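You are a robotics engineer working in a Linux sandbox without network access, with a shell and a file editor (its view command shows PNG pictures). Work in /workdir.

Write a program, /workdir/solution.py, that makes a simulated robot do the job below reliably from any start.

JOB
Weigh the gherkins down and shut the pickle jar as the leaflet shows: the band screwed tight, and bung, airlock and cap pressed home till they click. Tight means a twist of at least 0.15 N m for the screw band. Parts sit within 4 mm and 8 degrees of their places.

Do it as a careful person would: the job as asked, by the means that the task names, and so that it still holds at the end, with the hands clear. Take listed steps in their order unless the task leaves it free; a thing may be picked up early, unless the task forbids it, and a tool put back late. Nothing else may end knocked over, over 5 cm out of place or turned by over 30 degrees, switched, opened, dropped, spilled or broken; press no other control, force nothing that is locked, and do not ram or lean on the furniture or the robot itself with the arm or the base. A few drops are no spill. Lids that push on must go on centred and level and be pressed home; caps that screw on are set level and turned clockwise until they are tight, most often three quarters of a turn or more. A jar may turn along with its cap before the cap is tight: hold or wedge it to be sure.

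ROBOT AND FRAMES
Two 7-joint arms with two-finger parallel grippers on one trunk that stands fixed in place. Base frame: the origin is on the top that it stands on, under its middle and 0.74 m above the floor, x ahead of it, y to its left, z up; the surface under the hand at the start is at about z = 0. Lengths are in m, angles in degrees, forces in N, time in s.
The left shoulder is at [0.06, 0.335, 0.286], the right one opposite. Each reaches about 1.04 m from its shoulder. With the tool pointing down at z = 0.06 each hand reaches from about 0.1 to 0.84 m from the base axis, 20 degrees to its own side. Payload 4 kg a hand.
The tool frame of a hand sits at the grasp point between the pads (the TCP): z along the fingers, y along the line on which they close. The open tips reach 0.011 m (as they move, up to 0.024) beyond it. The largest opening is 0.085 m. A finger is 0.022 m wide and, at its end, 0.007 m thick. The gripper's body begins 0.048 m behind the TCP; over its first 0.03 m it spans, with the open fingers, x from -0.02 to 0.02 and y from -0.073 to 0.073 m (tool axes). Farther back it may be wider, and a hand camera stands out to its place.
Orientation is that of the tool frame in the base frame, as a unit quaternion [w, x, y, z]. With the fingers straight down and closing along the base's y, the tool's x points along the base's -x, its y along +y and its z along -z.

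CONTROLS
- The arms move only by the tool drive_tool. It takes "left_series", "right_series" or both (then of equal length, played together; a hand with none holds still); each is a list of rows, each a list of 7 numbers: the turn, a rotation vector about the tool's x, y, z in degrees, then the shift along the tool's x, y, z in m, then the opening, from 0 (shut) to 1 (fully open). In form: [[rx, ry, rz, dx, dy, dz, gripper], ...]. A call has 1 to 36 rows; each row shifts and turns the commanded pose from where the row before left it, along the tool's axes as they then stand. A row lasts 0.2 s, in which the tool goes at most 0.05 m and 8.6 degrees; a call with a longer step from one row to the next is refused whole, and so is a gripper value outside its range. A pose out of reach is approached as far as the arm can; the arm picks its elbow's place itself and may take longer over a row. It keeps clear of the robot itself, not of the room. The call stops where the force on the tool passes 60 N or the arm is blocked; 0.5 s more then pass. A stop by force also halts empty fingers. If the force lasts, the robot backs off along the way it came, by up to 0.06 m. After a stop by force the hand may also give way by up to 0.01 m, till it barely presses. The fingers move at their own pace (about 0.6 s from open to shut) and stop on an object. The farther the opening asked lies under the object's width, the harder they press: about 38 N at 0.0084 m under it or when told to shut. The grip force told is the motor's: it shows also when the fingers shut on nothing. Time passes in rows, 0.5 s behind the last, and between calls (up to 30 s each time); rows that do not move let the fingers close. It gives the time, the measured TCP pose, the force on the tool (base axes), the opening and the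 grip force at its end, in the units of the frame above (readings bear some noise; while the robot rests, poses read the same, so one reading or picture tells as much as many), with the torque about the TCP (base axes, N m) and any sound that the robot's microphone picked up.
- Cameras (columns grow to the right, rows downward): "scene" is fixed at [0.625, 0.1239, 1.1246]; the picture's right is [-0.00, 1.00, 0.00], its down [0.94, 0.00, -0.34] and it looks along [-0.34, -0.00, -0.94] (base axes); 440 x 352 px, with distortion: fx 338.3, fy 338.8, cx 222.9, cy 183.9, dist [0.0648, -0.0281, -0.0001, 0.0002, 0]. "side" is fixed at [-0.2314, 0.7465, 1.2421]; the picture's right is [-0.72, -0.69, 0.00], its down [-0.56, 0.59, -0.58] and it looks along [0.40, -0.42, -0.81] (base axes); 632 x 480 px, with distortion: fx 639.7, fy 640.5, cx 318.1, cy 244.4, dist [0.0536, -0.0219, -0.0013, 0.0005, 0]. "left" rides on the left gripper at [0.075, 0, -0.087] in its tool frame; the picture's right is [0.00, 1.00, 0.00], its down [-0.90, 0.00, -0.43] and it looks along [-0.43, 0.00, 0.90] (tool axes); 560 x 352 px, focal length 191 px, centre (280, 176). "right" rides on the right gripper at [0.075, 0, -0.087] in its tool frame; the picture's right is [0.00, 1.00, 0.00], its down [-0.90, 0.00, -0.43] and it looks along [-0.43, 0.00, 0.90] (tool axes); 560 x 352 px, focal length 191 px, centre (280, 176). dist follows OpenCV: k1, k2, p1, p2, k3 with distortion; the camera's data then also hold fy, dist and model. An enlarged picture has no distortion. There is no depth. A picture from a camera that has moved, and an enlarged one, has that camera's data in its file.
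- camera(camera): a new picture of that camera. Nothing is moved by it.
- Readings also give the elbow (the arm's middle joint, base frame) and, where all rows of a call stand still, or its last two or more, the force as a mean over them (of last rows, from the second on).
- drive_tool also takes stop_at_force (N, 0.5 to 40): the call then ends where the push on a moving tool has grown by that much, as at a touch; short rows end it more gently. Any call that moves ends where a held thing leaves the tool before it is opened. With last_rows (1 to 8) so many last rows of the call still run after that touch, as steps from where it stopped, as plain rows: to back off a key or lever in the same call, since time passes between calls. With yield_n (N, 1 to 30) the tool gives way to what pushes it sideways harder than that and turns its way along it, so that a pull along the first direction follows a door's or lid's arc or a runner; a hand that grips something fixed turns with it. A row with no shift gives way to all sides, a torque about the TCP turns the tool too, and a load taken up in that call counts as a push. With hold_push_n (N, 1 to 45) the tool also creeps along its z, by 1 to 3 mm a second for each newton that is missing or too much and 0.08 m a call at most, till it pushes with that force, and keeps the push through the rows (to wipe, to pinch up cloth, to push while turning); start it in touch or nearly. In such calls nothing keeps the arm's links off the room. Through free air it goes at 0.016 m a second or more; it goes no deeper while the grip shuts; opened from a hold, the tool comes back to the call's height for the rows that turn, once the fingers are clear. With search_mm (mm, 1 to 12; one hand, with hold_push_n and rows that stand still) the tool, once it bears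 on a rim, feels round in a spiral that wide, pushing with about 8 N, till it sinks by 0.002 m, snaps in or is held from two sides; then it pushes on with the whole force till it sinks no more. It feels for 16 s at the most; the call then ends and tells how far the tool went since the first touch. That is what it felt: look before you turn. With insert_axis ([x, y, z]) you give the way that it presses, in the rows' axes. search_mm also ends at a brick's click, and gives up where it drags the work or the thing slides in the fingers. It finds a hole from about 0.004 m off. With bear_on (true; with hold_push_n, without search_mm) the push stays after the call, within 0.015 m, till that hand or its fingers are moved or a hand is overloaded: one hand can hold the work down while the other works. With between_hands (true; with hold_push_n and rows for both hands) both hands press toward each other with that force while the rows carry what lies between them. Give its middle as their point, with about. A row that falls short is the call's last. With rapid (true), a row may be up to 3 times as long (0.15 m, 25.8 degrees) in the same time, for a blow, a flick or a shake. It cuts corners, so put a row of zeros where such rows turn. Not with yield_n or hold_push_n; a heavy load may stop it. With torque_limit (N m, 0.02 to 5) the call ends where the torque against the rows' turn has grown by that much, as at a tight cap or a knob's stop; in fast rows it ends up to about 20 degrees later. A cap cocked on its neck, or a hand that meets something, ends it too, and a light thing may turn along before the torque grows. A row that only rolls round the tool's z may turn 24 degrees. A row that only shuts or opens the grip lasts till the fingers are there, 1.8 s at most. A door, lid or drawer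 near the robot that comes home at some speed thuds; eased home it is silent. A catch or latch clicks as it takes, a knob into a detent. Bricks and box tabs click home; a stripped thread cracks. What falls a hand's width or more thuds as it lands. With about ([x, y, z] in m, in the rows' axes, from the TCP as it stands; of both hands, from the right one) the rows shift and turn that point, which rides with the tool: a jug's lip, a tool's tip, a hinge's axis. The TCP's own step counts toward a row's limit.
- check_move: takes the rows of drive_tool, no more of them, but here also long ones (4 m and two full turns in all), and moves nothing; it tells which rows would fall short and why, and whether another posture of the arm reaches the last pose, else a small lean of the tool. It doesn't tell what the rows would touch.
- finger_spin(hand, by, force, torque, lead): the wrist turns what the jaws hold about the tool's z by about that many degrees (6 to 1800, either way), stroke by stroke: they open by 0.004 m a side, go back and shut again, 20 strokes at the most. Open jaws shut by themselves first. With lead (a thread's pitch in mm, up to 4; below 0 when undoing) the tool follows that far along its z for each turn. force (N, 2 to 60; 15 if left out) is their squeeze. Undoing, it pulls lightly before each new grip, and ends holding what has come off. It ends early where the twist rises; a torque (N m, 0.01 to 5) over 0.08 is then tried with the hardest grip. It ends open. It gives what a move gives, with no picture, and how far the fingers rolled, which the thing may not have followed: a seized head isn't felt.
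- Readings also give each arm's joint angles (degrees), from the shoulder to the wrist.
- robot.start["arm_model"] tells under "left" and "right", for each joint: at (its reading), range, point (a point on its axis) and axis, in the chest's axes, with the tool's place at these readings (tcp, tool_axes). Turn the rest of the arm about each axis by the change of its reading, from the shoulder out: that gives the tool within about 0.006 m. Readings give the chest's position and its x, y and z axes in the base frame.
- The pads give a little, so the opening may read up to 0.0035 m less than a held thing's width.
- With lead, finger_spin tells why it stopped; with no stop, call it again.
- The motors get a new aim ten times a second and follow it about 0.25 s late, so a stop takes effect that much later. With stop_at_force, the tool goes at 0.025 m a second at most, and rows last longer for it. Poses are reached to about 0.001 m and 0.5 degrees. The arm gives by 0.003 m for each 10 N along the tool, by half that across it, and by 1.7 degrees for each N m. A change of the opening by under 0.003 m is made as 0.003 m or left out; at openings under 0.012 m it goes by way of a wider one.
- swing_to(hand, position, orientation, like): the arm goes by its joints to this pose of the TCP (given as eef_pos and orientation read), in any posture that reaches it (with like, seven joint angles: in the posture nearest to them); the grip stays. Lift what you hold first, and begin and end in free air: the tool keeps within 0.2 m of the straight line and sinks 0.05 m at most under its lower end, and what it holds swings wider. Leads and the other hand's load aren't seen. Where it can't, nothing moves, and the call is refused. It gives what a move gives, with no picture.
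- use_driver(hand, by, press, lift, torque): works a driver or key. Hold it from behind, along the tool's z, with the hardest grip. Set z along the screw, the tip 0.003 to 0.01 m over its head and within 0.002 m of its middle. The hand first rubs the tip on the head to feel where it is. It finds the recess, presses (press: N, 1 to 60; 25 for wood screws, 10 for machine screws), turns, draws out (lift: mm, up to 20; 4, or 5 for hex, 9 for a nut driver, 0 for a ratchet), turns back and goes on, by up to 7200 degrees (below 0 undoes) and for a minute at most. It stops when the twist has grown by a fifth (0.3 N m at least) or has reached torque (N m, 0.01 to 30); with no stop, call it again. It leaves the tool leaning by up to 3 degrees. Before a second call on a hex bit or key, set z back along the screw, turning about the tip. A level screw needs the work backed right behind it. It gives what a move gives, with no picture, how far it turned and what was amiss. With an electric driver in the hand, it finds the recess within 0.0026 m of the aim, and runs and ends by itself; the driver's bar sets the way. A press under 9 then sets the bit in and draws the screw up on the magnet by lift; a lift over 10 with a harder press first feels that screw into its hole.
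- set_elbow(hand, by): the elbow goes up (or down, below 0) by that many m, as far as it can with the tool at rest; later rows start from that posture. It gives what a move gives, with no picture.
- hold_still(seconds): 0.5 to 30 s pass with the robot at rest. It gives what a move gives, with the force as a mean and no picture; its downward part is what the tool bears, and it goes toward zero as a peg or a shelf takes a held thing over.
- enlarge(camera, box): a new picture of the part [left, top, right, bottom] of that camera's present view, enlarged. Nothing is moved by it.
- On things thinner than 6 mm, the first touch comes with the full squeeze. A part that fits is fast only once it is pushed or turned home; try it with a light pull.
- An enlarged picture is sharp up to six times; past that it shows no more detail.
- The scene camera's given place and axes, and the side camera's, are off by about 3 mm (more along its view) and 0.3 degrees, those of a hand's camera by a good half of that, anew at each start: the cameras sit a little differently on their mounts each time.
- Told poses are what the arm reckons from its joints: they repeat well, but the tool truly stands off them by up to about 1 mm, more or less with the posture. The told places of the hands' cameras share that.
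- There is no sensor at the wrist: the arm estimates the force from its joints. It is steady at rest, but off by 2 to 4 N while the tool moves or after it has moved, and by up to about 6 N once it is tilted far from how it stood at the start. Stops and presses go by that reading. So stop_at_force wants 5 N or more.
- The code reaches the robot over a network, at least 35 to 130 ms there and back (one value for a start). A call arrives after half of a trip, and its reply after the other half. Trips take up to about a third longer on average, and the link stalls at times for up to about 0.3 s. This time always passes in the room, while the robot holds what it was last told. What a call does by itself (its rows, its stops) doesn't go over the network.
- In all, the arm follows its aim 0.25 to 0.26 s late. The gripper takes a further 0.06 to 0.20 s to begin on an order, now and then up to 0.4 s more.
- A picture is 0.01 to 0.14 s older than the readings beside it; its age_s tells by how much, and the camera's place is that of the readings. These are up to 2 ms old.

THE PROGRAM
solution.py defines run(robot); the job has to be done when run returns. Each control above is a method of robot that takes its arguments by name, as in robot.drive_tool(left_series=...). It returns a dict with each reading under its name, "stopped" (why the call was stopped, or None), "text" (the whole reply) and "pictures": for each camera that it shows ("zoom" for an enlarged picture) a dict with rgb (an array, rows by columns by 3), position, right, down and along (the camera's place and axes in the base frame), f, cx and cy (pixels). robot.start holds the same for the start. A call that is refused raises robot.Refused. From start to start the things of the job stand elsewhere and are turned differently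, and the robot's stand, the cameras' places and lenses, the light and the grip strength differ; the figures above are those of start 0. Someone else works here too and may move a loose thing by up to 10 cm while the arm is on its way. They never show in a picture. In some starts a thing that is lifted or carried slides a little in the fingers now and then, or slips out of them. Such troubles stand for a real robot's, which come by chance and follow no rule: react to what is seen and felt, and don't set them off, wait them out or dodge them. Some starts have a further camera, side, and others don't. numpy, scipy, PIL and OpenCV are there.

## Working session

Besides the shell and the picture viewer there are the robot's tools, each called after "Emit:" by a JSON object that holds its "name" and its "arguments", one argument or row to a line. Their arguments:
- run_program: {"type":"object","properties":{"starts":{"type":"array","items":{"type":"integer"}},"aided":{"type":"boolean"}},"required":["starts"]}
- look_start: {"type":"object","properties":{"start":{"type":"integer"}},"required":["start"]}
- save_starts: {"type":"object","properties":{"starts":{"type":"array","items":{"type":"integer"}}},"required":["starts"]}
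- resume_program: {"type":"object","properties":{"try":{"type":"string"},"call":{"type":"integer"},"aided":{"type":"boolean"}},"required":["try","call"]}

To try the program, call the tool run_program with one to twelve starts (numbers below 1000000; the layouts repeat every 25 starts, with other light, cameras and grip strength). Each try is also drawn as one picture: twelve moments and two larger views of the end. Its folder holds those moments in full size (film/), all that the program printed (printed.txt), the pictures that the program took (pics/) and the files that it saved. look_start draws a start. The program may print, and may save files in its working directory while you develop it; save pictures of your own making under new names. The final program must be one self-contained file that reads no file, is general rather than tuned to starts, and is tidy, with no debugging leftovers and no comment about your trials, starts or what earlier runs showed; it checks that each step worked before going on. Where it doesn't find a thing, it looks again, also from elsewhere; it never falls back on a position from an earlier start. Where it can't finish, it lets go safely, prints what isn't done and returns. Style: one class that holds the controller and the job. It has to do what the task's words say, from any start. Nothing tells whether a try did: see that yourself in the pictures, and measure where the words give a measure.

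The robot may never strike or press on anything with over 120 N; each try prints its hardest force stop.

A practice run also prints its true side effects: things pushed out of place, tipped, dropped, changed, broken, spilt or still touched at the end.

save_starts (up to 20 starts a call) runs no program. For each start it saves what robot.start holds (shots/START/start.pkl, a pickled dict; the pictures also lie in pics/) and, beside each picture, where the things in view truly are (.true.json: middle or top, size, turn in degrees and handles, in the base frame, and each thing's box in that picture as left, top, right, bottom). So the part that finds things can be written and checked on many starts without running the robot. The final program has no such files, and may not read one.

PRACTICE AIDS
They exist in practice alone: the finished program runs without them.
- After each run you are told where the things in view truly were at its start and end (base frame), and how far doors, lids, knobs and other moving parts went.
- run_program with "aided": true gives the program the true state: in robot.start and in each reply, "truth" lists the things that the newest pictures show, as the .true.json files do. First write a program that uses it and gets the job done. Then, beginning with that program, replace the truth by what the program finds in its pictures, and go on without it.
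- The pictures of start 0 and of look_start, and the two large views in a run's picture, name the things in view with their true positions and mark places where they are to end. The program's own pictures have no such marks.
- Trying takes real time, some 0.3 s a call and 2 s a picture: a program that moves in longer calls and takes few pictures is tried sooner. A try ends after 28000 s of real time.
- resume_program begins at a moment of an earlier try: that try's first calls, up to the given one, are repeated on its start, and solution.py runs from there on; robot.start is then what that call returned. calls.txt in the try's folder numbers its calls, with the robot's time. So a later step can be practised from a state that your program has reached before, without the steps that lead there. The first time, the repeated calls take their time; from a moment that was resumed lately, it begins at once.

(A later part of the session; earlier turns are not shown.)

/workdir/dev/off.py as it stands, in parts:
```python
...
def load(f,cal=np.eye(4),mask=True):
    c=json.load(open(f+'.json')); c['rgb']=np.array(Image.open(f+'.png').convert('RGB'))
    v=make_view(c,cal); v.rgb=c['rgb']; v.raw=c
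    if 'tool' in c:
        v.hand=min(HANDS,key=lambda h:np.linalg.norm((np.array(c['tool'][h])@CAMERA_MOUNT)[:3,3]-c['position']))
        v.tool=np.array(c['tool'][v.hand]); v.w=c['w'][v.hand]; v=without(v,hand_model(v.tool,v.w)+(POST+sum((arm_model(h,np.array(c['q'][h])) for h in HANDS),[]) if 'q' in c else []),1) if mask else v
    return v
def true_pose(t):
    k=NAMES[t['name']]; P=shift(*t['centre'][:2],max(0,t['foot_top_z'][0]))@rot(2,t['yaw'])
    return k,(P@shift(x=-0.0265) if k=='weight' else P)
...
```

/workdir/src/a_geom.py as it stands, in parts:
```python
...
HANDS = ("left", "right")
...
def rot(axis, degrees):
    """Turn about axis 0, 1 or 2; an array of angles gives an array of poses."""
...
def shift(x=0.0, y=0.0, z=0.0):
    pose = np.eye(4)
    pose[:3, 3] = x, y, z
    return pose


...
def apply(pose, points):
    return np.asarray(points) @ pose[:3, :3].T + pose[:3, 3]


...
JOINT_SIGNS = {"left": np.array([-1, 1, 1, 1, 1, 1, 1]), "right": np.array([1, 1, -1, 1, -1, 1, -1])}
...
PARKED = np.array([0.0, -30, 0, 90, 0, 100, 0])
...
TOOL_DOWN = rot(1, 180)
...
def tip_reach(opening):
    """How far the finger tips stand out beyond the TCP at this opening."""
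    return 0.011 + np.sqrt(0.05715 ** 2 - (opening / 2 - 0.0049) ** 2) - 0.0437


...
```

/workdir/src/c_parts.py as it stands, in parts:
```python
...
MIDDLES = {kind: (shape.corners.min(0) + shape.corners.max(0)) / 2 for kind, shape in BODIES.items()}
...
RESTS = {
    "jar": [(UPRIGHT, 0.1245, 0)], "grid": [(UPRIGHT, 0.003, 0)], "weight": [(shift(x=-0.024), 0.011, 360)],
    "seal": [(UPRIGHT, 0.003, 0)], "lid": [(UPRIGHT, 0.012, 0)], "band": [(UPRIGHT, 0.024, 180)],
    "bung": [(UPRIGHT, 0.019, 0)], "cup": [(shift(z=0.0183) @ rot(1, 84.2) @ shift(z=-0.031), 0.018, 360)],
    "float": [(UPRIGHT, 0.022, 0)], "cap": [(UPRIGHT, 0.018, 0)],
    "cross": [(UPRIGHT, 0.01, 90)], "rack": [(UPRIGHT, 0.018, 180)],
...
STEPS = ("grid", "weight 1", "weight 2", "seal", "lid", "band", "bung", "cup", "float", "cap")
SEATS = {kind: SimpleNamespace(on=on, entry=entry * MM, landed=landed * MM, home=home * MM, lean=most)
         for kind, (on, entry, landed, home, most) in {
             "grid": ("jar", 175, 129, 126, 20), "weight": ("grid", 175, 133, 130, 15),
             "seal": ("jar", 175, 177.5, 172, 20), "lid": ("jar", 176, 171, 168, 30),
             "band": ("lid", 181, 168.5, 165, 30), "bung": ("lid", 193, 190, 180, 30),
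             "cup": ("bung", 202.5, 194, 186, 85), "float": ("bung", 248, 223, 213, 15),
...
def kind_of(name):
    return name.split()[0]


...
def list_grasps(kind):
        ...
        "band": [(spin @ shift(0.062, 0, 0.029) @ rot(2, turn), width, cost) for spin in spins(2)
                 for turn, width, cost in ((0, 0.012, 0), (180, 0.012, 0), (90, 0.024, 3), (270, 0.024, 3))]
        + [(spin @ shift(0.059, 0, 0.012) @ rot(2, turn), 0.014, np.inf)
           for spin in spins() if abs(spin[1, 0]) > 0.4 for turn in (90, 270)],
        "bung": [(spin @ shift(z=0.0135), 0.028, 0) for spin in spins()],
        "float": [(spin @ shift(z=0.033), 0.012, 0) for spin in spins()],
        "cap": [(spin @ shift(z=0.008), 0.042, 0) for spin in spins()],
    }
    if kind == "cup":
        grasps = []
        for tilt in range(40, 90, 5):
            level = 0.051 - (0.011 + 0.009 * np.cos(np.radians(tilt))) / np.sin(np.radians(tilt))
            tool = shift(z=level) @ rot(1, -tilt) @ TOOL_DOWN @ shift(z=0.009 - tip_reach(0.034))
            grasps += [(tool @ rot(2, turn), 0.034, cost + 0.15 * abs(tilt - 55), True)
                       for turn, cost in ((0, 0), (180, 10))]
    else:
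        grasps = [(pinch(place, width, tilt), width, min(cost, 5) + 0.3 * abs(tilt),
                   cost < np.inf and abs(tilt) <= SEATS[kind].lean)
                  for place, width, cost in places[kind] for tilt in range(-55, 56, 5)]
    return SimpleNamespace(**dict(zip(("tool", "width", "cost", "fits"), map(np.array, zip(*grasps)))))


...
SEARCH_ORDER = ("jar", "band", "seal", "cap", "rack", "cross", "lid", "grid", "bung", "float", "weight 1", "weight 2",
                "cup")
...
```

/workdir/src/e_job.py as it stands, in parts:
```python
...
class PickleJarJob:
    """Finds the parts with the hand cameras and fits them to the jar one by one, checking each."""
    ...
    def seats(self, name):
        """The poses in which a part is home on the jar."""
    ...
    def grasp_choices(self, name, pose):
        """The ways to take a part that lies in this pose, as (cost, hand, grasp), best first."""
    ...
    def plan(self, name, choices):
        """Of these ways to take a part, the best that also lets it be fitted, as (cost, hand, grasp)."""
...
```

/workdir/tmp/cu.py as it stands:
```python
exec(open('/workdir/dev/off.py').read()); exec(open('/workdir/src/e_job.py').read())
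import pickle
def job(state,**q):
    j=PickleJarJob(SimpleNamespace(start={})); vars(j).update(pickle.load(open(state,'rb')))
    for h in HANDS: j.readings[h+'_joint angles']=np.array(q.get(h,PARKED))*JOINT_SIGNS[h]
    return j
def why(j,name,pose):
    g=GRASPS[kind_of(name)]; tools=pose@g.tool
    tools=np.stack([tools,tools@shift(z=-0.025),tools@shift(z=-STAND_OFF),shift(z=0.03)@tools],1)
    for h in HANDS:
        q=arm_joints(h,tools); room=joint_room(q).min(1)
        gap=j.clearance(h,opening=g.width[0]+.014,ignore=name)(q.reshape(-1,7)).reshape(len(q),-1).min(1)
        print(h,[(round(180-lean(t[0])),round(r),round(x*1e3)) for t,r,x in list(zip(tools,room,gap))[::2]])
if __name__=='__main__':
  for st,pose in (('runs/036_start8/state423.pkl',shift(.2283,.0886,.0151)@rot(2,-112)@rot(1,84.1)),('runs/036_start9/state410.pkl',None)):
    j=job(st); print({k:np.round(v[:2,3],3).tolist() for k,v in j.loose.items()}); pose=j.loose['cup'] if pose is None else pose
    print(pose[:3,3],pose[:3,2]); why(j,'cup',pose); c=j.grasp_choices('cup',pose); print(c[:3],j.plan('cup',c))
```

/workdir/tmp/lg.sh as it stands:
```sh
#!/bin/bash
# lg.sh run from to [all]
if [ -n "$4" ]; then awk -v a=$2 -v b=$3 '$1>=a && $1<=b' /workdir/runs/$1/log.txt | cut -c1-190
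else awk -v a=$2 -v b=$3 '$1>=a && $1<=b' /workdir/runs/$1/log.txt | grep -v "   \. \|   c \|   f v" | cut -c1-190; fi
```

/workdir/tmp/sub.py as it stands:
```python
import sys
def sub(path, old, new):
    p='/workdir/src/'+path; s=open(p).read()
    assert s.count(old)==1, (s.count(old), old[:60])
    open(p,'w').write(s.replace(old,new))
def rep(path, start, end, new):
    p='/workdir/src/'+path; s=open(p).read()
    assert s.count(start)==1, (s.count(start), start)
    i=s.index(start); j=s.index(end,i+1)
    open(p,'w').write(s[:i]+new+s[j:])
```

```bash
cd /workdir; cat dev/off.py; ls dev tmp | head -100; ls shots/0 shots/0/pics; python3 -c "
import json;print(json.dumps(json.load(open('shots/0/pics/000_scene.true.json')),indent=0)[:2500])"
```

```text
for _f in('a_geom','b_mesh','c_parts','d_vision'): exec(open(f'/workdir/src/{_f}.py').read())
import json,glob,time,os
from PIL import Image
np.set_printoptions(precision=2,suppress=True,linewidth=170)
NAMES={'pressing grid':'grid','rubber seal':'seal','jar lid':'lid','screw band':'band','rubber bung':'bung','airlock cup':'cup','airlock float':'float','airlock cap':'cap','seal holder':'cross','airlock holder':'rack','pickle jar':'jar','leaflet':'leaflet','marble weight':'weight'}
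def load(f,cal=np.eye(4),mask=True):
    c=json.load(open(f+'.json')); c['rgb']=np.array(Image.open(f+'.png').convert('RGB'))
    v=make_view(c,cal); v.rgb=c['rgb']; v.raw=c
    if 'tool' in c:
        v.hand=min(HANDS,key=lambda h:np.linalg.norm((np.array(c['tool'][h])@CAMERA_MOUNT)[:3,3]-c['position']))
        v.tool=np.array(c['tool'][v.hand]); v.w=c['w'][v.hand]; v=without(v,hand_model(v.tool,v.w)+(POST+sum((arm_model(h,np.array(c['q'][h])) for h in HANDS),[]) if 'q' in c else []),1) if mask else v
    return v
def true_pose(t):
    k=NAMES[t['name']]; P=shift(*t['centre'][:2],max(0,t['foot_top_z'][0]))@rot(2,t['yaw'])
    return k,(P@shift(x=-0.0265) if k=='weight' else P)
def draw(v,model,scale=2,crop=None,mask=False):
    im=cv2.resize(v.rgb,None,fx=scale,fy=scale,interpolation=cv2.INTER_CUBIC)
    P,n,w=visible_edges(v,model); uv=(project(v,P)+0.5)*scale-0.5
    for u,a in zip(uv,w): cv2.circle(im,(int(u[0]*16),int(u[1]*16)),12,(255,0,255) if a==1 else (0,255,255),-1,cv2.LINE_AA,4)
    if mask:
        c,_=cv2.findContours(cv2.resize(1-v.clear,None,fx=scale,fy=scale).astype(np.uint8),cv2.RETR_LIST,1); cv2.drawContours(im,c,-1,(255,255,0))
    if crop and len(uv):
        c=((uv.min(0)+uv.max(0))/2).astype(int); x=int(np.clip(c[0]-crop[0]//2,0,im.shape[1]-crop[0])); y=int(np.clip(c[1]-crop[1]//2,0,im.shape[0]-crop[1])); im=im[y:y+crop[1],x:x+crop[0]]
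    return im
def sheet(ims,cols,name='m'):
    h,w=max(i.shape[0] for i in ims),max(i.shape[1] for i in ims); M=np.zeros((h*((len(ims)+cols-1)//cols),w*cols,3),np.uint8)
    for k,i in enumerate(ims): M[k//cols*h:k//cols*h+i.shape[0],k%cols*w:k%cols*w+i.shape[1]]=i
    Image.fromarray(M).save(f'/workdir/tmp/{name}.png')
dev:
b_old.py
b_parts_old.py
ba.py
ba2.py
base.py
build.sh
exp.sh
meas.py
off.py
p1.py
p2.py
p3.py
p4.py
p5.py
proto.py
quiet.py
sv.py
t0.py
wrap.py

tmp:
a1.py
a2.py
a3.py
ba.pkl
band.png
bung.png
cap.png
col.py
cu.py
e1.py
float.png
grid.png
lf.py
lf2.py
lg.sh
lid.png
m.png
m1.png
m2.png
mont.py
mr.py
ov.py
rt.py
seal.png
sm.sh
sub.py
t1.py
t2.py
t3.py
t4.py
t5.py
weight.png
x.py
shots/0:
pics
start.pkl

shots/0/pics:
000_left.json
000_left.png
000_left.true.json
000_right.json
000_right.png
000_right.true.json
000_scene.json
000_scene.png
000_scene.true.json
000_side.json
000_side.png
000_side.true.json
{
"time_s": 0.0,
"things": [
{
"name": "pressing grid",
"centre": [
0.203,
0.29,
0.018
],
"size": [
0.094,
0.094,
0.036
],
"yaw": 108.0,
"tilt": 0,
"foot_top_z": [
0.0,
0.036
],
"box": [
258,
169,
285,
195
]
},
{
"name": "marble weight",
"centre": [
0.522,
0.323,
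0.016
],
"size": [
0.037,
0.089,
0.032
],
"yaw": -157.0,
"tilt": 0,
"foot_top_z": [
0.0,
0.032
],
"box": [
276,
268,
303,
286
]
},
{
"name": "marble weight",
"centre": [
0.287,
0.504,
0.016
],
"size": [
0.037,
0.089,
0.032
],
"yaw": 6.0,
"tilt": 0,
"foot_top_z": [
0.0,
0.032
],
"box": [
321,
197,
348,
210
]
},
{
"name": "rubber seal",
"centre": [
0.162,
-0.144,
0.002
],
"size": [
0.122,
0.122,
0.004
],
"yaw": 178.0,
"tilt": 0,
"foot_top_z": [
0.0,
0.005
],
"box": [
133,
161,
148,
186
]
},
{
"name": "jar lid",
"centre": [
0.479,
-0.124,
0.013
],
"size": [
0.122,
0.122,
0.025
],
"yaw": 178.0,
"tilt": 0,
"foot_top_z": [
0.0,
0.025
],
"box": [
128,
242,
167,
280
]
},
{
"name": "airlock float",
"centre": [
0.194,
0.18,
0.022
],
"size": [
0.021,
0.021,
0.044
],
"yaw": 2.0,
"tilt": 0,
"foot_top_z": [
0.0,
0.044
],
"box": [
237,
173,
243,
182
]
},
{
"name": "screw band",
"centre": [
0.359,
-0.322,
0.023
],
"size": [
0.148,
0.132,
0.046
],
"yaw": -98.0,
"tilt": 0,
"foot_top_z": [
0.0,
0.046
],
"box": [
64,
204,
112,
245
]
},
{
"name": "rubber bung",
"centre": [
0.485,
0.158,
0.011
],
"size": [
0.028,
0.028,
0.022
],
"yaw": -22.0,
"tilt": 0,
"foot_top_z": [
0.0,
0.022
],
"box": [
231,
258,
239,
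267
]
},
{
"name": "airlock cup",
"centre": [
0.392,
0.485,
0.018
],
"size": [
0.041,
0.041,
0.062
],
"yaw": -101.0,
"tilt": 84,
"foot_top_z": [
-0.012,
0.049
],
"box": [
328,
223,
342,
242
]
},
{
"name": "airlock cap",
"centre": [
0.184,
0.085,
0.012
],
"size": [
0.042,
0.042,
0.023
],
"yaw": -88.0,
"tilt": 0,
"foot_top_z": [
0.0,
0.023
],
"box": [
207,
169,
220,
182
]
},
{
"name": "pickle jar",
"centre": [
0.34,
0.1,
0.088
],
"size": [
0.14,
0.14,
0.175
],
"yaw": -90.0,
"tilt": 0,
"foot_top_z": [
0.0,
0.175
],
"box": [
195,
186,
239,
239
]
},
{
"name": "seal holder",
"centre": [
0.285,
-0.07,
0.006
],
"size": [
0.14,
0.14,
0.012
],
"yaw": -45.0,
"tilt": 0,
"foot_top_z": [
0.0,
0.012
],
"box": [
151,
200,
183,
219
]
},
{
"name": "leaflet",
"centre": [
0.68,
-0.001,
0.133
],
"size": [
0.42,
0.193,
0.265
],
"yaw": -94.0,
"tilt": 0,
"foot_top_z": [
0.0,
0.265
],
"box": [
74,
290,
261,
369
]
},
{
"name": "airlock holder",
"centre": [
0.43,
0.27,
0.01
],
"size": [
0.12,
0.056,
0.02
],
"yaw": -90.0,
"tilt": 0,
"foot_top_z
```

View /workdir/start0/pics/000_scene.png

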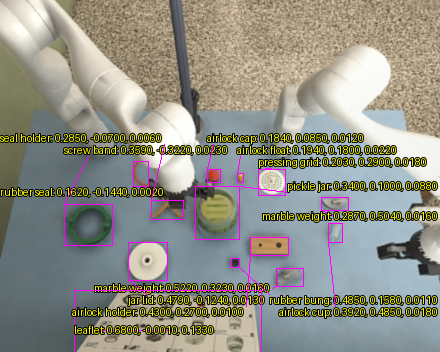

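```bash
cd /workdir; cat > tmp/pl.py <<'E'
exec(open('/workdir/dev/off.py').read()); exec(open('/workdir/src/e_job.py').read())
import pickle,sys
def layout(n):
    T={}
    for f in glob.glob(f'/workdir/shots/{n}/pics/*.true.json'):
        for t in json.load(open(f))['things']: T[(t['name'],round(t['centre'][0],2),round(t['centre'][1],2))]=t
    out={};w=0
    for t in T.values():
        k,P=true_pose(t)
        if k=='weight': w+=1;k=f'weight {w}'
        if k=='cup': P=shift(*t['centre'][:2])@rot(2,t['yaw'])@RESTS['cup'][0][0]; out['_cupyaw']=t['yaw']
        if k=='leaflet': P=shift(*t['centre'][:2])@rot(2,t['yaw'])
        out[k]=P
    return out
def job(n):
    j=PickleJarJob(SimpleNamespace(start={})); l=layout(n); j.cy=l.pop('_cupyaw',None); j.built={'jar':l.pop('jar')}; j.loose=l
    for h in HANDS: j.readings[h+'_joint angles']=PARKED*JOINT_SIGNS[h]
    return j
if __name__=='__main__':
  for n in range(20):
    j=job(n); c=j.loose.get('cup')
    print(n,len(j.loose),[k for k in SEARCH_ORDER if k not in j.loose and k!='jar'],'jar',j.built['jar'][:2,3],'cup',None if c is None else apply(c,MIDDLES['cup']),j.cy)
E
python3 tmp/pl.py; grep -h "= measure.*cup" runs/036_start*/log.txt | head -12
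```

```text
0 13 [] jar [0.34 0.1 ] cup [0.39 0.49 0.02] -101.0
1 13 [] jar [0.34 0.  ] cup [0.19 0.07 0.02] 154.0
2 13 [] jar [ 0.34 -0.05] cup [0.47 0.03 0.02] 50.0
3 13 [] jar [0.5  0.04] cup [ 0.49 -0.14  0.02] -32.0
4 13 [] jar [0.5  0.04] cup [0.03 0.11 0.02] -155.0
5 13 [] jar [ 0.29 -0.05] cup [0.5  0.26 0.02] -53.0
6 12 ['cross'] jar [0.5  0.04] cup [ 0.28 -0.02  0.02] 132.0
7 12 [] jar [0.34 0.1 ] cup [0.49 0.16 0.02] -72.0
8 13 [] jar [0.34 0.  ] cup [0.22 0.06 0.02] 141.0
9 12 ['cross'] jar [0.5  0.04] cup [0.16 0.31 0.02] -93.0
10 13 [] jar [ 0.29 -0.05] cup [ 0.45 -0.06  0.02] -150.0
11 12 [] jar [0.34 0.  ] cup [0.35 0.15 0.02] 68.0
12 13 [] jar [ 0.34 -0.1 ] cup [ 0.51 -0.11  0.02] 78.0
13 13 [] jar [0.29 0.05] cup [0.44 0.05 0.02] 97.0
14 13 [] jar [0.34 0.05] cup [0.18 0.37 0.02] -112.0
15 12 ['cross'] jar [0.34 0.  ] cup [0.52 0.16 0.02] 156.0
16 13 [] jar [ 0.29 -0.1 ] cup [0.28 0.13 0.02] -168.0
17 12 [] jar [0.34 0.  ] cup [0.53 0.17 0.02] -10.0
18 12 [] jar [0.34 0.  ] cup [0.41 0.29 0.02] -61.0
19 13 [] jar [0.29 0.1 ] cup [0.19 0.46 0.02] 112.0
 427    = measure left cup -> True (420.4,473.5,14.8 y159 t84.2)T(392,485,18 f-12 y-101 t84)
 436    = measure left cup -> True (420.6,473.5,14.6 y158 t84.2)T(392,485,18 f-12 y-101 t84)
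 444    = measure_hold -> None cup(419.8,474.7,44.0 y157 t84.3)T(391,486,49 f19 y-103 t86)
 452    = measure_hold -> None cup(339.4,98.9,228.1 y45 t2.1)T(340,100,258 f227 y-162 t2)
 534    = measure right cup -> True (420.5,-74.0,15.4 y29 t84.4)T(447,-59,18 f-5 y-150 t84)
 542    = measure_hold -> None cup(420.0,-74.4,45.8 y30 t85.9)T(447,-59,49 f25 y-110 t86)
 549    = measure_hold -> None cup(289.7,-46.3,227.8 y-30 t0.7)T(288,-46,259 f228 y154 t0)
 559    = measure_hold -> None cup(288.9,-46.5,227.4 y-30 t0.4)T(288,-46,259 f227 y153 t0)
 567    = measure_hold -> None cup(291.1,-47.0,227.3 y-30 t0.2)T(290,-46,259 f227 y154 t0)
 577    = measure_hold -> None cup(290.4,-48.1,227.6 y-30 t0.1)T(289,-47,259 f228 y153 t0)
 585    = measure_hold -> None cup(290.7,-46.9,228.8 y-30 t0.9)T(291,-47,259 f227 y154 t0)
 595    = measure_hold -> None cup(293.0,-48.1,227.3 y-30 t0.3)T(293,-48,257 f226 y154 t1)
```

```bash
cd /workdir; python3 tmp/cu.py; tmp/lg.sh 036_start8 423 460
```

```text
{'leaflet': [0.674, -0.032], 'cap': [0.454, 0.298], 'rack': [0.428, 0.17], 'cross': [0.264, -0.182], 'float': [0.154, 0.086], 'cup': [0.227, 0.087]}
[0.23 0.09 0.02] [-0.37 -0.92  0.1 ]
left [(44, 2, 3), (39, 3, 2), (34, 5, 1), (29, 6, -1), (24, 8, -2), (19, 11, -4), (14, 15, -5), (9, 17, -6), (4, 11, -7), (1, 5, -6)]
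right [(44, -39, 3), (39, -39, 2), (34, -39, 1), (29, -39, -1), (24, -39, -2), (19, -38, -4), (14, -8, -5), (9, 2, -6), (4, 11, -7), (1, 19, -6)]
[(np.float64(16.41115575644408), 'left', np.int64(2)), (np.float64(17.22925681495061), 'left', np.int64(0)), (np.float64(17.456308901200018), 'left', np.int64(3))] (np.float64(18.62247527112118), 'left', np.int64(2))
{'leaflet': [0.492, 0.382], 'cap': [0.08, -0.078], 'rack': [0.33, 0.132], 'cross': [0.67, -0.014], 'float': [0.06, 0.108], 'cup': [0.157, 0.28]}
[0.16 0.28 0.02] [0.17 0.98 0.1 ]
left [(44, -10, -163), (39, -9, -143), (34, -11, -121), (29, -14, -98), (24, -17, -73), (19, -21, -45), (14, -24, -14), (9, -27, -16), (4, -31, -17), (1, -38, -17)]
right [(44, -22, -20), (39, -20, -20), (34, -20, -20), (29, -20, -22), (24, -20, -23), (19, -20, -23), (14, -20, -24), (9, -13, -24), (4, -11, -23), (1, -11, -23)]
[] None
 423    = sight -> True (339.7,2.2,0.0 y0 t0.0)T(339,1,88 f0 y-91 t0)
 423   = inspect right bung -> (338.9,2.3,179.7 y-90 t0.1) T(338,1,191 f180 y26 t0)
 423   = sits bung -> True 
 423  = fit_part bung -> None 
 423  { fit_part cup
 423   { pick cup
 423    = plan cup -> (21.05,right,14) 
 429    = measure right cup -> True (228.3,88.6,15.1 y-112 t84.1)T(216,59,18 f-11 y141 t84)
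 431  END ['grid', 'weight 1', 'weight 2', 'seal', 'lid', 'band', 'bung'] t 685.9 cpu 58.974784074000006
```

```bash
cd /workdir; python3 - <<'E'
exec(open('/workdir/tmp/sub.py').read())
rep('c_parts.py','''        grasps = []
        for tilt in range(40, 90, 5):''','''    else:
        grasps = [(pinch''','''        grasps = []
        for tilt in range(40, 135, 5):
            level = 0.051 - (0.011 + 0.009 * np.cos(np.radians(tilt))) / np.sin(np.radians(tilt)) if tilt < 90 else 0.034
            tool = shift(z=level) @ rot(1, -tilt) @ TOOL_DOWN @ shift(z=0.009 - tip_reach(0.034))
            grasps += [(rot(2, roll) @ tool @ rot(2, turn), 0.034, cost + 0.15 * abs(tilt - 55) + 0.3 * abs(roll), tilt < 90)
                       for turn, cost in ((0, 0), (180, 10)) for roll in (0, -10, 10)]
''')
E
cat > tmp/pl2.py <<'E'
exec(open('/workdir/tmp/pl.py').read().split("if __name__")[0])
for n in range(20):
    j=job(n); out=[]
    for name in STEPS:
        if name not in j.loose: out.append(name+'?'); continue
        if name=='cup':
            m=apply(j.loose['cup'],MIDDLES['cup']); s=''
            for yaw in range(0,360,30):
                P=shift(*m[:2])@rot(2,yaw)@RESTS['cup'][0][0]; c=j.grasp_choices('cup',P); s+='x' if not c else 'D' if j.plan('cup',c) else 's'
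            out.append(s)
        else:
            c=j.grasp_choices(name,j.loose[name]); p=j.plan(name,c) if c else None
            out.append(f'{name}:X' if not c else f'{name}:s' if not p else '%s%.0f'%(p[1][0],p[0]))
        j.loose.pop(name); j.built[name]=j.seats(name)[0] if SEATS[kind_of(name)].on in j.built else shift(*j.built['jar'][:2,3],SEATS[kind_of(name)].home)
    print(n,*out,flush=True)
E
time python3 tmp/pl2.py
```

```text
0 r18 l2 l11 l6 r5 r9 l1 DDDDDDDDDDDD r13 r9
1 l5 l2 r12 l8 r1 r2 l1 DDDDDDDDDDDD l2 l8
2 r5 l12 l9 l12 r2 r1 r10 DDDDDDDDDDDD r14 l6
3 r8 l2 r16 l16 l2 l15 l5 DDDDDDDDDDDD l3 l6
4 r8 r23 l5 r4 l2 band:s l13 DDDDDDsDDDDs l2 r7
5 r7 l4 l11 r12 r3 r3 r25 DDDDDDDDDDDD l13 l11
6 r10 l6 r11 r6 l2 l9 l6 DDDDDDDDDDDD l10 r5
7 r12 l8 l4 r9 l2 r4 l3 DDDDDDDDDDDD r28 l3
8 l5 l5 l7 l8 r1 r2 l6 DDDDDDDDDDDD r5 l3
9 r9 r7 l11 r3 l2 l11 l3 DDxsssssxDDD r9 l6
10 r6 l5 l8 l8 r1 r2 r25 DDDDDDDDDDDD l3 l3
11 l1 l2 l9 l10 r1 r3 l1 DDDDDDDDDDDD l10 r6
12 r4 l6 l8 r12 r1 r1 l8 DDDDDDDDDDDD r1 l6
13 r13 l5 weight 2:s l7 r4 r5 r13 DDDDDDDDDDDD l12 r8
14 r11 l3 l3 l8 r3 r2 l10 DDDxsssDDxDD r3 l1
15 l6 l2 r10 l6 l1 r3 l7 DDDDDDDDDDDD l4 r12
16 r5 l6 r5 r14 r3 r2 l15 DDDDDDDDDDDD r1 r15
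17 r12 l2 l3 r11 r1 r2 l15 DDDDDDDDDDDD l3 l5
18 r6 l2 r28 l12 r1 r2 r18 DDDDDDDDDDDD l6 l3
19 l11 l2 l11 l8 r5 r5 l13 DDDDssssDDDD l1 l18
real	1m27.357s
user	1m21.232s
sys	0m5.943s
```

```bash
cd /workdir; python3 - <<'E'
exec(open('/workdir/tmp/sub.py').read())
rep('c_parts.py','''    if kind == "cup":
        grasps = []''','''    else:
        grasps = [(pinch''','''    if kind == "cup":
        grasps = []
        ways = [(tilt, roll, 0.009) for tilt in range(40, 135, 5) for roll in (0, -10, 10)]
        for tilt, roll, depth in ways + [(tilt, roll, 0.004) for tilt in (75, 90, 105) for roll in (-23, 23)]:
            under_flange = 0.051 - (0.011 + depth * np.cos(np.radians(tilt))) / np.sin(np.radians(tilt))
            place = rot(2, roll) @ shift(z=under_flange if tilt < 90 else 0.034)
            tool = place @ rot(1, -tilt) @ TOOL_DOWN @ shift(z=depth - tip_reach(0.034))
            cost = 0.15 * abs(tilt - 55) + 0.3 * abs(roll)
            grasps += [(tool @ rot(2, turn), 0.034, cost + turn / 18, tilt < 90) for turn in (0, 180)]
''')
E
cat > tmp/pl3.py <<'E'
exec(open('/workdir/tmp/pl.py').read().split("if __name__")[0])
for n in (4,9,14,19):
    j=job(n); out=[]
    for name in STEPS[:8]:
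        if name=='cup':
            m=apply(j.loose['cup'],MIDDLES['cup']); s=''
            for yaw in range(0,360,15):
                P=shift(*m[:2])@rot(2,yaw)@RESTS['cup'][0][0]; c=j.grasp_choices('cup',P); s+='x' if not c else 'D' if j.plan('cup',c) else 's'
            out.append(s)
        j.loose.pop(name); j.built[name]=j.seats(name)[0] if SEATS[kind_of(name)].on in j.built else shift(*j.built['jar'][:2,3],SEATS[kind_of(name)].home)
    print(n,*out,flush=True)
E
time python3 tmp/pl3.py
```

```text
4 DDDDDDDDDDDDsDDDDDDDDDDD
9 DDDDxsssssssssssxxDDDDDD
14 DDDDDDDsssssssDDDDDDDDDD
19 DDDDDDDDssssssDDDDDDDDDD
real	0m6.845s
user	0m6.828s
sys	0m0.157s
```

```bash
cd /workdir; grep -n "fit_part" runs/036_start10/log.txt | head -30; awk '/{ fit_part bung/{p=1} /{ fit_part cup/{p=0} p' runs/036_start10/log.txt | grep -v "   c " | cut -c1-170 | head -120
```

```text
29:  26  { fit_part grid
76:  58  = fit_part grid -> None 
77:  58  { fit_part weight 1
154: 112  = fit_part weight 1 -> None 
155: 112  { fit_part weight 2
206: 145  = fit_part weight 2 -> None 
207: 145  { fit_part seal
254: 179  = fit_part seal -> None 
255: 179  { fit_part lid
300: 211  = fit_part lid -> None 
301: 211  { fit_part band
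349: 246  = fit_part band -> None 
471: 353  { fit_part bung
727: 529  = fit_part bung -> None 
728: 529  { fit_part cup
869: 623  = fit_part cup -> None 
870: 623  { fit_part float
922: 658  = fit_part float -> None 
923: 658  { fit_part cap
987: 701  = fit_part cap -> None 
 353  { fit_part bung
 353   { pick bung
 353    = plan bung -> (24.87,right,260) 
 354       . drive r (245.6,-74.0,242.2 y29 t179.7) F [-0.8 -3.5  1.3] w85.3  Mz0.05
 355       . swing r (246.9,-80.2,272.8 y29 t179.5) F [-1.  -2.1 -1.3] w85.3  [ 54   3  -1 110   0  66  24]
 356       . swing r (176.8,319.1,108.8 y-15 t159.8) F [-0.5 -2.1 -0.6] w85.3  [70 59  0 50 21 74 79]
 358        f v358 (4, 4, 0.5, 0.3, 0.3, 0) su 0.96 [-1.2 -1.8  0.2  0.   0.   0. ]
 358    = measure right bung -> True (148.8,324.2,0.2 y0 t0.0)T(149,324,11 f0 y69 t0)
 358    = plan bung -> (24.87,right,260) 
 359       . drive r (177.1,318.8,108.9 y-15 t159.9) F [-0.2 -1.9 -0.7] w42.5  Mz-0.13
 360       . swing r (175.7,317.5,109.4 y-15 t159.8) F [-1.  -1.1  0. ] w42.5  [70 59  0 51 21 73 79]
 361        . drive r (161.5,320.2,65.8 y-15 t160.3) F [-0.7 -1.4  0.8] w42.5  Mz-0.04
 362         . drive r (150.3,322.9,37.9 y-15 t159.8) F [ 1.5 -0.6 -1.4] w42.5  Mz0.08
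 362     = feel right -> 0.001257 
 363        . drive r (150.5,323.1,39.2 y-15 t159.8) F [-1.4 -1.8  0.4] w15.6  Mz0.01
 363    = close_on right -> True 
 364       . drive r (150.3,323.0,68.8 y-15 t159.9) F [ 1.  -2.8 -1. ] w15.6  Mz-0.18
 366        f v366 (1, 0.4, 0.4, 0.4, 0.6, 0.7) su 0.72 [ 0.   0.1 -0.  -0.  -0.   0.1]
 366        f v366 (5, 0.4, 5, 0.6, 8, 1) su 0.80 [ 1.   0.1 -1.8 -0.  -0.3  0.2]
 366    = measure_hold -> None bung(149.7,322.9,30.6 y-0 t0.4)T(148,323,40 f29 y66 t0)
 366   = pick bung -> True 
 366   { lower bung
 367       . swing r (271.3,-33.8,319.6 y45 t159.9) F [-1.6 -2.6 -0.7] w15.6  [52 22  1 79  2 98  8]
 368       . swing r (297.0,-77.5,269.7 y45 t160.1) F [ 0.1 -2.3 -0.8] w15.6  [46 22  0 89  0 88  1]
 370        f v370 (3, 3, 0.5, 0, 0, 3) su 0.89 [ 0.1 -0.1 -0.2  0.   0.  -0.2]
 370        f v370 (1.2, 1.2, 0, 0, 0, 0) su 0.89 [-0.1  0.2  0.   0.   0.   0. ]
 370    = sight -> True (291.7,-46.1,0.0 y-0 t0.0)T(291,-46,88 f0 y-96 t0)
 371       . swing r (291.0,-45.8,255.8 y45 t160.1) F [ 0.  -4.8  0.3] w15.6  [49 25  1 87  1 88  4]
 373        f v373 (1, 0.4, 0.4, 0.4, 0.6, 0.7) su 0.82 [ 0.5 -0.3  0.2 -0.   0.1 -0.4]
 373        f v373 (5, 0.4, 5, 0.6, 8, 1) su 0.77 [ 0.2 -0.3  0.7 -0.1  0.3 -0.4]
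 373    = measure_hold -> None bung(291.1,-45.3,217.6 y60 t0.2)T(290,-46,228 f217 y126 t0)
 374       . drive r (291.3,-46.9,242.7 y45 t160.1) F [ 0.4 -0.5  2.2] w23.5  Mz0.08
 375       . drive r (290.4,-46.0,235.8 y45 t160.1) F [-0.7 -3.2  1. ] w27.2  Mz0.06
 376       . drive r (292.1,-46.1,236.5 y45 t159.6) F [-1.2 -1.3 -1.1] w27.5  Mz0.06
 377       . drive r (291.4,-47.1,236.2 y45 t160.2) F [-1.2 -1.  -1.5] w27.5  Mz0.01
 378       . drive r (290.6,-45.8,236.1 y44 t160.2) F [-1.3 -2.8 -2.2] w27.5  Mz-0.08
 379        . drive r (291.1,-46.7,229.5 y44 t160.1) F [-0.3 -1.2 -0.9] w27.5 STOP Mz0.11
 380        . drive r (291.1,-46.7,229.6 y45 t160.1) F [ 0.2 -0.6  0. ] w27.5 STOP Mz0.14
 380    = feel right -> 0.01564 (291.1,-46.5,191.6 y60 t0.1)
 381       . drive r (290.8,-45.2,255.9 y45 t159.8) F [ 2.1 -3.8 -2.2] w27.5  Mz-0.18
 383        f v383 (1, 0.4, 0.4, 0.4, 0.6, 0.7) su 0.78 [-0.2 -0.5  0.1 -0.1  0.4  0. ]
 383        f v383 (5, 0.4, 5, 0.6, 8, 1) su 0.76 [-0.2 -0.5  0.2 -0.2  0.5 -0.1]
 383    = measure_hold -> None bung(290.3,-45.1,217.5 y60 t0.2)T(290,-45,228 f217 y126 t1)
 384       . swing r (260.9,-41.1,270.5 y45 t159.7) F [ 1.1 -2.8 -1.1] w27.5  [53 23  0 88  3 89  7]
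 386        f v386 (3, 3, 0.5, 0, 0, 3) su 0.89 [-0.3  0.1 -0.1  0.   0.  -0.2]
 386        f v386 (1.2, 1.2, 0, 0, 0, 0) su 0.89 [-0.1  0.1  0.   0.   0.   0. ]
 386    = sight -> True (291.4,-46.0,0.0 y-0 t0.0)T(291,-46,88 f0 y-96 t0)
 387       . swing r (291.6,-46.1,255.7 y45 t159.7) F [-2.4 -2.8 -0.8] w27.5  [50 26 -1 87  2 88  4]
 389        f v389 (1, 0.4, 0.4, 0.4, 0.6, 0.7) su 0.78 [-0.4  0.3 -0.  -0.1  0.   0.2]
 389        f v389 (5, 0.4, 5, 0.6, 8, 1) su 0.77 [-0.4  0.3 -0.  -0.2  0.   0.4]
 389    = measure_hold -> None bung(290.6,-46.4,218.2 y60 t0.2)T(290,-47,229 f218 y125 t1)
 390       . drive r (291.5,-45.9,242.9 y45 t159.7) F [-1.  -1.7  1.2] w27.5  Mz0.14
 391       . drive r (291.9,-45.8,235.8 y45 t159.1) F [-1.  -1.5 -0.6] w27.5  Mz0.18
 392       . drive r (291.1,-45.3,235.8 y45 t159.7) F [ 0.4 -1.3 -1. ] w27.5  Mz0.12
 393       . drive r (291.7,-45.8,235.6 y45 t159.7) F [ 0.1 -2.2  0.5] w27.5  Mz0.09
 394        . drive r (291.6,-46.6,229.6 y45 t159.7) F [-3.  -1.   3.3] w27.5 STOP Mz0.24
 395        . drive r (291.3,-46.4,229.6 y45 t159.6) F [ 0.2 -2.3 -1.4] w27.5 STOP Mz0.01
 395    = feel right -> 0.01582 (290.5,-46.5,191.8 y60 t0.0)
 396       . drive r (291.6,-45.8,255.9 y45 t159.7) F [-0.4 -1.9 -1.7] w27.5  Mz-0.03
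 398        f v398 (1, 0.4, 0.4, 0.4, 0.6, 0.7) su 0.77 [ 0.2 -0.2 -0.  -0.1  0.1  0. ]
 398        f v398 (5, 0.4, 5, 0.6, 8, 1) su 0.79 [ 0.3 -0.2 -0.1 -0.1  0.1  0.1]
 398    = measure_hold -> None bung(290.9,-45.6,217.5 y60 t0.3)T(290,-46,228 f217 y125 t1)
 399       . swing r (297.1,-77.4,270.2 y45 t159.6) F [ 0.5 -0.7 -1.2] w27.5  [47 22 -1 89  1 89  1]
 401        f v401 (3, 3, 0.5, 0, 0, 3) su 0.93 [ 0.4 -0.2 -0.2  0.   0.   0.3]
 401        f v401 (1.2, 1.2, 0, 0, 0, 0) su 0.91 [ 0.  -0.1  0.   0.   0.   0. ]
 401    = sight -> True (291.8,-46.2,0.0 y-0 t0.0)T(291,-46,88 f0 y-96 t0)
 402       . swing r (293.2,-45.8,255.4 y45 t159.6) F [-0.1 -2.7  0.1] w27.5  [49 26  0 86  2 88  4]
 404        f v404 (1, 0.4, 0.4, 0.4, 0.6, 0.7) su 0.76 [ 0.1  0.   0.1 -0.1  0.   0.1]
 404        f v404 (5, 0.4, 5, 0.6, 8, 1) su 0.74 [ 0.   0.   0.2 -0.1  0.   0.2]
 404    = measure_hold -> None bung(292.7,-46.1,217.9 y60 t0.3)T(292,-47,228 f217 y125 t1)
 405       . drive r (291.9,-46.3,242.8 y46 t159.1) F [-0.2 -2.6  2.3] w27.5  Mz0.07
 406       . drive r (293.5,-46.4,236.0 y45 t159.7) F [-0.6 -2.5  1.5] w27.5  Mz0.14
 407       . drive r (293.4,-46.5,235.9 y45 t159.2) F [ 1.  -2.1  1.4] w27.5  Mz0.05
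 408       . drive r (292.1,-46.3,236.0 y46 t159.6) F [-1.5 -2.3 -0.1] w27.5  Mz0.09
 409       . drive r (292.8,-45.6,236.1 y45 t159.5) F [-0.2 -3.5 -1.6] w27.5  Mz0.01
 410        . drive r (292.2,-46.5,229.4 y45 t159.5) F [-2.8 -1.1  0.5] w27.5 STOP Mz0.24
 411        . drive r (292.2,-46.4,229.3 y45 t159.5) F [-1.9 -0.7  0.5] w27.5 STOP Mz0.22
 411    = feel right -> 0.01535 (291.5,-46.2,191.3 y60 t0.1)
 412       . drive r (293.5,-46.9,256.0 y46 t159.1) F [-2.1 -2.7 -3.3] w27.5  Mz0.08
 414        f v414 (1, 0.4, 0.4, 0.4, 0.6, 0.7) su 0.66 [-0.2 -0.1 -0.2  0.2 -1.  -0.2]
 414        f v414 (5, 0.4, 5, 0.6, 8, 1) su 0.76 [-0.1 -0.1 -0.2  0.2 -1.8 -0.2]
 414    = measure_hold -> None bung(292.1,-47.1,217.9 y60 t2.2)T(292,-47,229 f217 y124 t2)
 415       . swing r (309.9,-97.4,264.5 y45 t161.3) F [ 0.1 -1.3  0.6] w27.5  [44 21 -1 92  0 86 -2]
 417        f v417 (3, 3, 0.5, 0, 0, 3) su 0.90 [ 0.2 -0.2 -0.3  0.   0.   0.1]
 417        f v417 (1.2, 1.2, 0, 0, 0, 0) su 0.93 [ 0.1 -0.1  0.   0.   0.   0. ]
 417    = sight -> True (292.0,-46.3,0.0 y-0 t0.0)T(291,-46,88 f0 y-96 t0)
 418       . swing r (291.3,-45.4,256.0 y45 t161.2) F [-2.  -2.1  0.1] w27.5  [49 25  1 88  1 86  4]
 420        f v420 (1, 0.4, 0.4, 0.4, 0.6, 0.7) su 0.75 [-0.2  0.1 -0.1  0.  -0.  -0. ]
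 420        f v420 (5, 0.4, 5, 0.6, 8, 1) su 0.75 [-0.1  0.1 -0.1  0.1  0.  -0. ]
 420    = measure_hold -> None bung(290.7,-45.4,218.0 y60 t0.2)T(290,-46,229 f217 y124 t1)
 421       . drive r (291.2,-45.9,242.2 y45 t161.2) F [-2.2 -2.6  0. ] w27.5  Mz0.13
 422       . drive r (291.3,-46.2,236.3 y45 t161.2) F [-0.9 -3.1  0.8] w27.5  Mz0.01
 423       . drive r (291.3,-46.2,236.2 y45 t161.2) F [-2.4 -3.3  1.4] w27.5  Mz0.09
 424       . drive r (292.2,-45.3,235.3 y45 t161.2) F [ 1.1 -2.  -0.3] w27.5  Mz0.09
 425       . drive r (291.3,-46.1,236.5 y45 t161.2) F [-0.5 -2.7 -0.9] w27.5  Mz0.08
 426        . drive r (291.4,-46.5,229.6 y45 t161.2) F [-0.3 -2.5  0.3] w27.2 STOP Mz0.07
 427        . drive r (291.4,-46.5,229.7 y45 t161.2) F [-0.2 -3.4 -0.1] w27.2 STOP Mz0.07
 427    = feel right -> 0.01595 (291.0,-46.2,191.9 y60 t0.1)
 428       . drive r (290.6,-45.0,255.6 y45 t161.4) F [-2.  -0.2 -2.8] w27.2  Mz0.05
 430        f v430 (1, 0.4, 0.4, 0.4, 0.6, 0.7) su 0.76 [ 0.4  0.1 -0.1  0.1 -0.5 -0. ]
 430        f v430 (5, 0.4, 5, 0.6, 8, 1) su 0.78 [ 0.4  0.1 -0.2  0.  -0.8  0. ]
 430    = measure_hold -> None bung(290.4,-44.6,217.4 y60 t0.6)T(290,-45,228 f217 y124 t1)
 431       . swing r (309.9,-98.6,264.5 y45 t161.8) F [-1.3 -1.1 -0.2] w27.2  [43 20  0 92  0 86 -2]
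 433        f v433 (3, 3, 0.5, 0, 0, 3) su 0.89 [-0.1  0.1 -0.2  0.   0.   0. ]
 433        f v433 (1.2, 1.2, 0, 0, 0, 0) su 0.92 [ 0. -0.  0.  0.  0.  0.]
 433    = sight -> True (292.0,-46.2,0.0 y-0 t0.0)T(291,-46,88 f0 y-96 t0)
 434       . swing r (290.8,-47.5,255.7 y45 t161.7) F [-0.7 -3.8  0.4] w27.2  [50 24 -1 89  2 86  4]
 436        f v436 (1, 0.4, 0.4, 0.4, 0.6, 0.7) su 0.79 [ 0.1 -0.1 -0.1  0.  -0.2 -0.1]
 436        f v436 (5, 0.4, 5, 0.6, 8, 1) su 0.83 [ 0.2 -0.1 -0.2 -0.  -0.3 -0.1]
 436    = measure_hold -> None bung(290.9,-47.1,218.1 y60 t0.2)T(290,-47,228 f217 y124 t0)
 437       . drive r (291.3,-47.9,242.1 y45 t161.7) F [ 0.3 -3.8  0.4] w27.2  Mz0.01
 438       . drive r (290.4,-48.4,235.7 y44 t162.2) F [-0.6 -1.3  2.2] w27.2  Mz0.10
 439       . drive r (290.8,-47.6,236.8 y45 t162.2) F [-1.  -1.6  0.6] w27.2  Mz0.08
 440       . drive r (290.6,-47.5,235.2 y45 t161.7) F [-0.3 -1.5  0.1] w27.2  Mz0.05
 441       . drive r (290.5,-48.9,236.2 y45 t162.2) F [-2.5 -3.4 -1.9] w27.2  Mz0.08
 442        . drive r (290.9,-47.7,229.4 y45 t162.0) F [-0.9 -1.8  2.4] w27.2 STOP Mz0.17
 443        . drive r (290.9,-47.9,229.1 y45 t162.2) F [-0.9 -2.1  0.9] w27.2 STOP Mz0.11
 443    = feel right -> 0.01536 (291.1,-46.9,191.4 y60 t0.3)
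 444       . drive r (290.8,-49.2,256.2 y45 t161.8) F [-0.1 -2.5 -2.7] w27.2  Mz0.02
 446        f v446 (1, 0.4, 0.4, 0.4, 0.6, 0.7) su 0.75 [ 0.   0.2 -0.  -0.   0.7  0.1]
```

```bash
cd /workdir; for s in 0 3 4 5 7 8 9 10; do echo == $s; awk '/{ fit_part bung/{p=1} p' runs/036_start$s/log.txt | grep "= feel.*(\|{ fit_part\|heard\|= press\|put_aside\|= sits.*False\|= inspect" | cut -c1-120 | awk '/{ fit_part/{printf "\n%s: ",$4; next} /= feel/{printf "%s ",$7; next} /heard/{printf "SNAP "; next} /= press/{printf "press=%s ",$NF;next} /= inspect/{next} {printf "[%s %s] ",$2,$3}'; echo; done
```

```text
== 0

bung: (340.0,100.7,181.2 SNAP press=True 
cup: (340.3,100.1,187.5 SNAP press=True 
float: (340.4,100.0,212.2 
cap: (340.1,100.4,239.7 SNAP press=True 
== 3

bung: (499.1,40.4,180.1 SNAP press=True 
cup: (499.6,40.3,188.1 SNAP press=True 
float: (498.6,39.6,214.5 
cap: (498.4,39.7,240.9 SNAP press=True 
== 4

bung: (500.4,41.1,188.9 SNAP press=True 
cup: (499.6,42.7,188.0 SNAP press=True [= sits] 
== 5

bung: (291.6,-42.7,181.6 SNAP press=True 
cup: (290.2,-42.5,200.7 (290.0,-42.7,200.8 (290.5,-42.7,200.5 (289.3,-41.6,202.1 (289.6,-42.9,201.7 [{ put_aside] (441.5,118.9,15.6 [= put_aside] 
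== 7

bung: (339.4,116.7,180.2 SNAP press=True 
cup: (340.9,117.2,188.7 SNAP press=True 
float: (340.1,118.5,213.5 
cap: (339.4,117.9,239.3 SNAP press=True 
== 8

bung: (339.8,3.2,180.5 SNAP press=True 
cup: 
== 9

bung: (501.7,44.3,179.2 SNAP press=True 
cup: 
== 10

bung: (291.1,-46.5,191.6 (290.5,-46.5,191.8 (291.5,-46.2,191.3 (291.0,-46.2,191.9 (291.1,-46.9,191.4 [{ put_aside] (438.9,-131.2,0.3 [= put_aside] (291.1,-46.5,180.1 SNAP press=True 
cup: (290.8,-46.8,200.9 (291.6,-47.1,199.5 (291.6,-47.3,201.4 (290.6,-46.5,188.1 SNAP press=True 
float: (290.5,-45.5,214.1 
cap: (290.6,-45.8,239.5 SNAP press=True 
```

```bash
cd /workdir; for s in 0 7; do echo == $s; awk '/{ press/{p=1} /= press/{p=0; print} p' runs/036_start$s/log.txt | grep -v "swing" | cut -c1-130 | grep -B3 -A2 "heard\|= press" | grep -v "^--" | head -40; done
```

```text
== 0
 407     = feel right -> 0.0005476 
 408        . drive r (339.5,99.9,218.6 y60 t179.7) F [ 0.  -0.8  1.5] w27.5  Mz0.19
 408    = close_on right -> True 
 409      >> drive_tool ['heard: snap']
 409       . drive r (339.1,100.0,218.4 y30 t179.7) F [-3.  -3.1  0.4] w27.5  Mz0.25
 410       . drive r (339.8,100.1,218.6 y30 t179.7) F [-0.6 -2.5  0.2] w40.5  Mz0.13
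 416       . drive r (339.9,99.8,226.4 y60 t179.6) F [-4.1 -5.7 22.1] w0.0  Mz0.24
 417       . drive r (339.9,99.7,226.5 y60 t179.7) F [-2.  -2.6  9.4] w0.0  Mz0.17
 418       . drive r (339.8,100.8,246.7 y60 t179.6) F [-0.8 -0.9 -0.8] w0.0  Mz-0.06
 418   = press right bung -> True 
 459   { press left cup
 462       . drive l (340.7,99.7,296.5 y-30 t180.0) F [-0.6  1.1  0.1] w25.5  Mz-0.18
 464        . drive l (340.6,100.4,272.3 y-30 t180.0) F [-0.3  0.7  2. ] w25.5 STOP Mz0.06
 465        . drive l (340.8,100.3,272.3 y-30 t180.0) F [-0.7  0.8  1.6] w25.5 STOP Mz0.06
 465    = feel left -> 0.004453 
 466      >> drive_tool ['heard: snap']
 466       . drive l (340.7,99.9,270.9 y-30 t179.7) F [-2.4  3.6 21.5] w26.4  Mz-0.06
 467       . drive l (340.6,100.1,271.2 y-30 t179.7) F [-1.2  1.5  6.2] w25.5  Mz0.07
 468       . drive l (340.3,100.4,295.7 y-30 t179.9) F [-0.4  1.5 -0.7] w25.5  Mz-0.19
 468   = press left cup -> True 
 535   { press left cap
 537       . drive l (339.5,100.8,311.4 y-30 t179.8) F [-1.   0.6  0.6] w0.0  Mz0.00
 539        . drive l (339.6,100.3,287.7 y-30 t179.7) F [-0.9  0.4  3.2] w0.0 STOP Mz0.07
 540        . drive l (339.6,100.1,287.7 y-30 t179.7) F [-1.4  0.   2.9] w0.0 STOP Mz-0.04
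 540    = feel left -> 0.004965 
 541      >> drive_tool ['heard: snap']
 541       . drive l (339.6,100.0,286.1 y-30 t179.8) F [-5.1  3.1 23.1] w0.0  Mz0.01
 542       . drive l (339.5,100.4,286.4 y-30 t179.8) F [-1.1  0.   4.2] w0.0  Mz0.06
 543       . drive l (339.3,100.3,310.7 y-30 t179.8) F [-0.9  0.4 -0.8] w0.0  Mz-0.11
 543   = press left cap -> True 
== 7
 448     = feel right -> 0.0007681 
 449        . drive r (339.3,116.7,218.6 y60 t179.7) F [0.1 0.5 0.8] w27.6  Mz-0.02
 449    = close_on right -> True 
 450      >> drive_tool ['heard: snap']
 450       . drive r (339.2,116.4,219.0 y30 t179.8) F [-0.4  0.2 -0.6] w27.6  Mz-0.03
 451       . drive r (339.2,116.4,218.9 y30 t179.9) F [-0.8  1.3 -1.6] w40.5  Mz0.11
 457       . drive r (339.5,116.7,226.9 y60 t179.4) F [-2.1 -5.9 22.5] w0.0  Mz0.02
 458       . drive r (339.3,116.4,226.9 y60 t179.4) F [-1.8 -2.2  8.2] w0.0  Mz-0.09
 459       . drive r (339.9,117.7,246.1 y60 t179.6) F [ 0.7  1.2 -1.5] w0.0  Mz-0.19
 459   = press right bung -> True 
 492   { press right cup
 495       . drive r (340.9,117.0,296.9 y75 t179.8) F [ 0.  -0.2  0.5] w25.5  Mz0.02
 497        . drive r (341.2,117.0,273.0 y75 t179.6) F [1.3 1.1 0.8] w25.5 STOP Mz0.07
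 498        . drive r (341.3,116.9,273.1 y75 t179.8) F [ 0.  -0.7  1.4] w25.5 STOP Mz0.12
 498    = feel right -> 0.005242 
 499      >> drive_tool ['heard: snap']
 499       . drive r (341.1,118.0,271.3 y75 t179.4) F [-2.  -3.8 22.4] w26.4  Mz-0.05
 500       . drive r (341.5,117.4,271.5 y75 t179.6) F [0.4 0.8 8.2] w25.5  Mz-0.03
 501       . drive r (341.4,116.2,291.8 y74 t179.6) F [-0.1  0.8 -2.8] w25.5  Mz-0.12
 501   = press right cup -> True 
 571   { press left cap
 573       . drive l (339.5,117.9,311.8 y-30 t179.9) F [-0.4  0.  -0.2] w0.0  Mz0.03
 575        . drive l (339.4,117.8,287.1 y-30 t179.6) F [-0.7  0.7  0.2] w0.0 STOP Mz-0.02
 576        . drive l (339.4,117.6,287.1 y-30 t179.5) F [-0.2  0.6  0.3] w0.0 STOP Mz-0.12
 576    = feel left -> 0.004391 
 577      >> drive_tool ['heard: snap']
 577       . drive l (339.9,117.5,285.6 y-30 t179.4) F [-4.9  3.4 22.2] w0.0  Mz-0.10
 578       . drive l (339.7,117.3,285.9 y-30 t179.5) F [-0.9  1.3  4.2] w0.0  Mz-0.03
 579       . drive l (338.7,118.2,309.4 y-30 t179.9) F [-0.8  0.8 -0.7] w0.0  Mz0.01
 579   = press left cap -> True 
```

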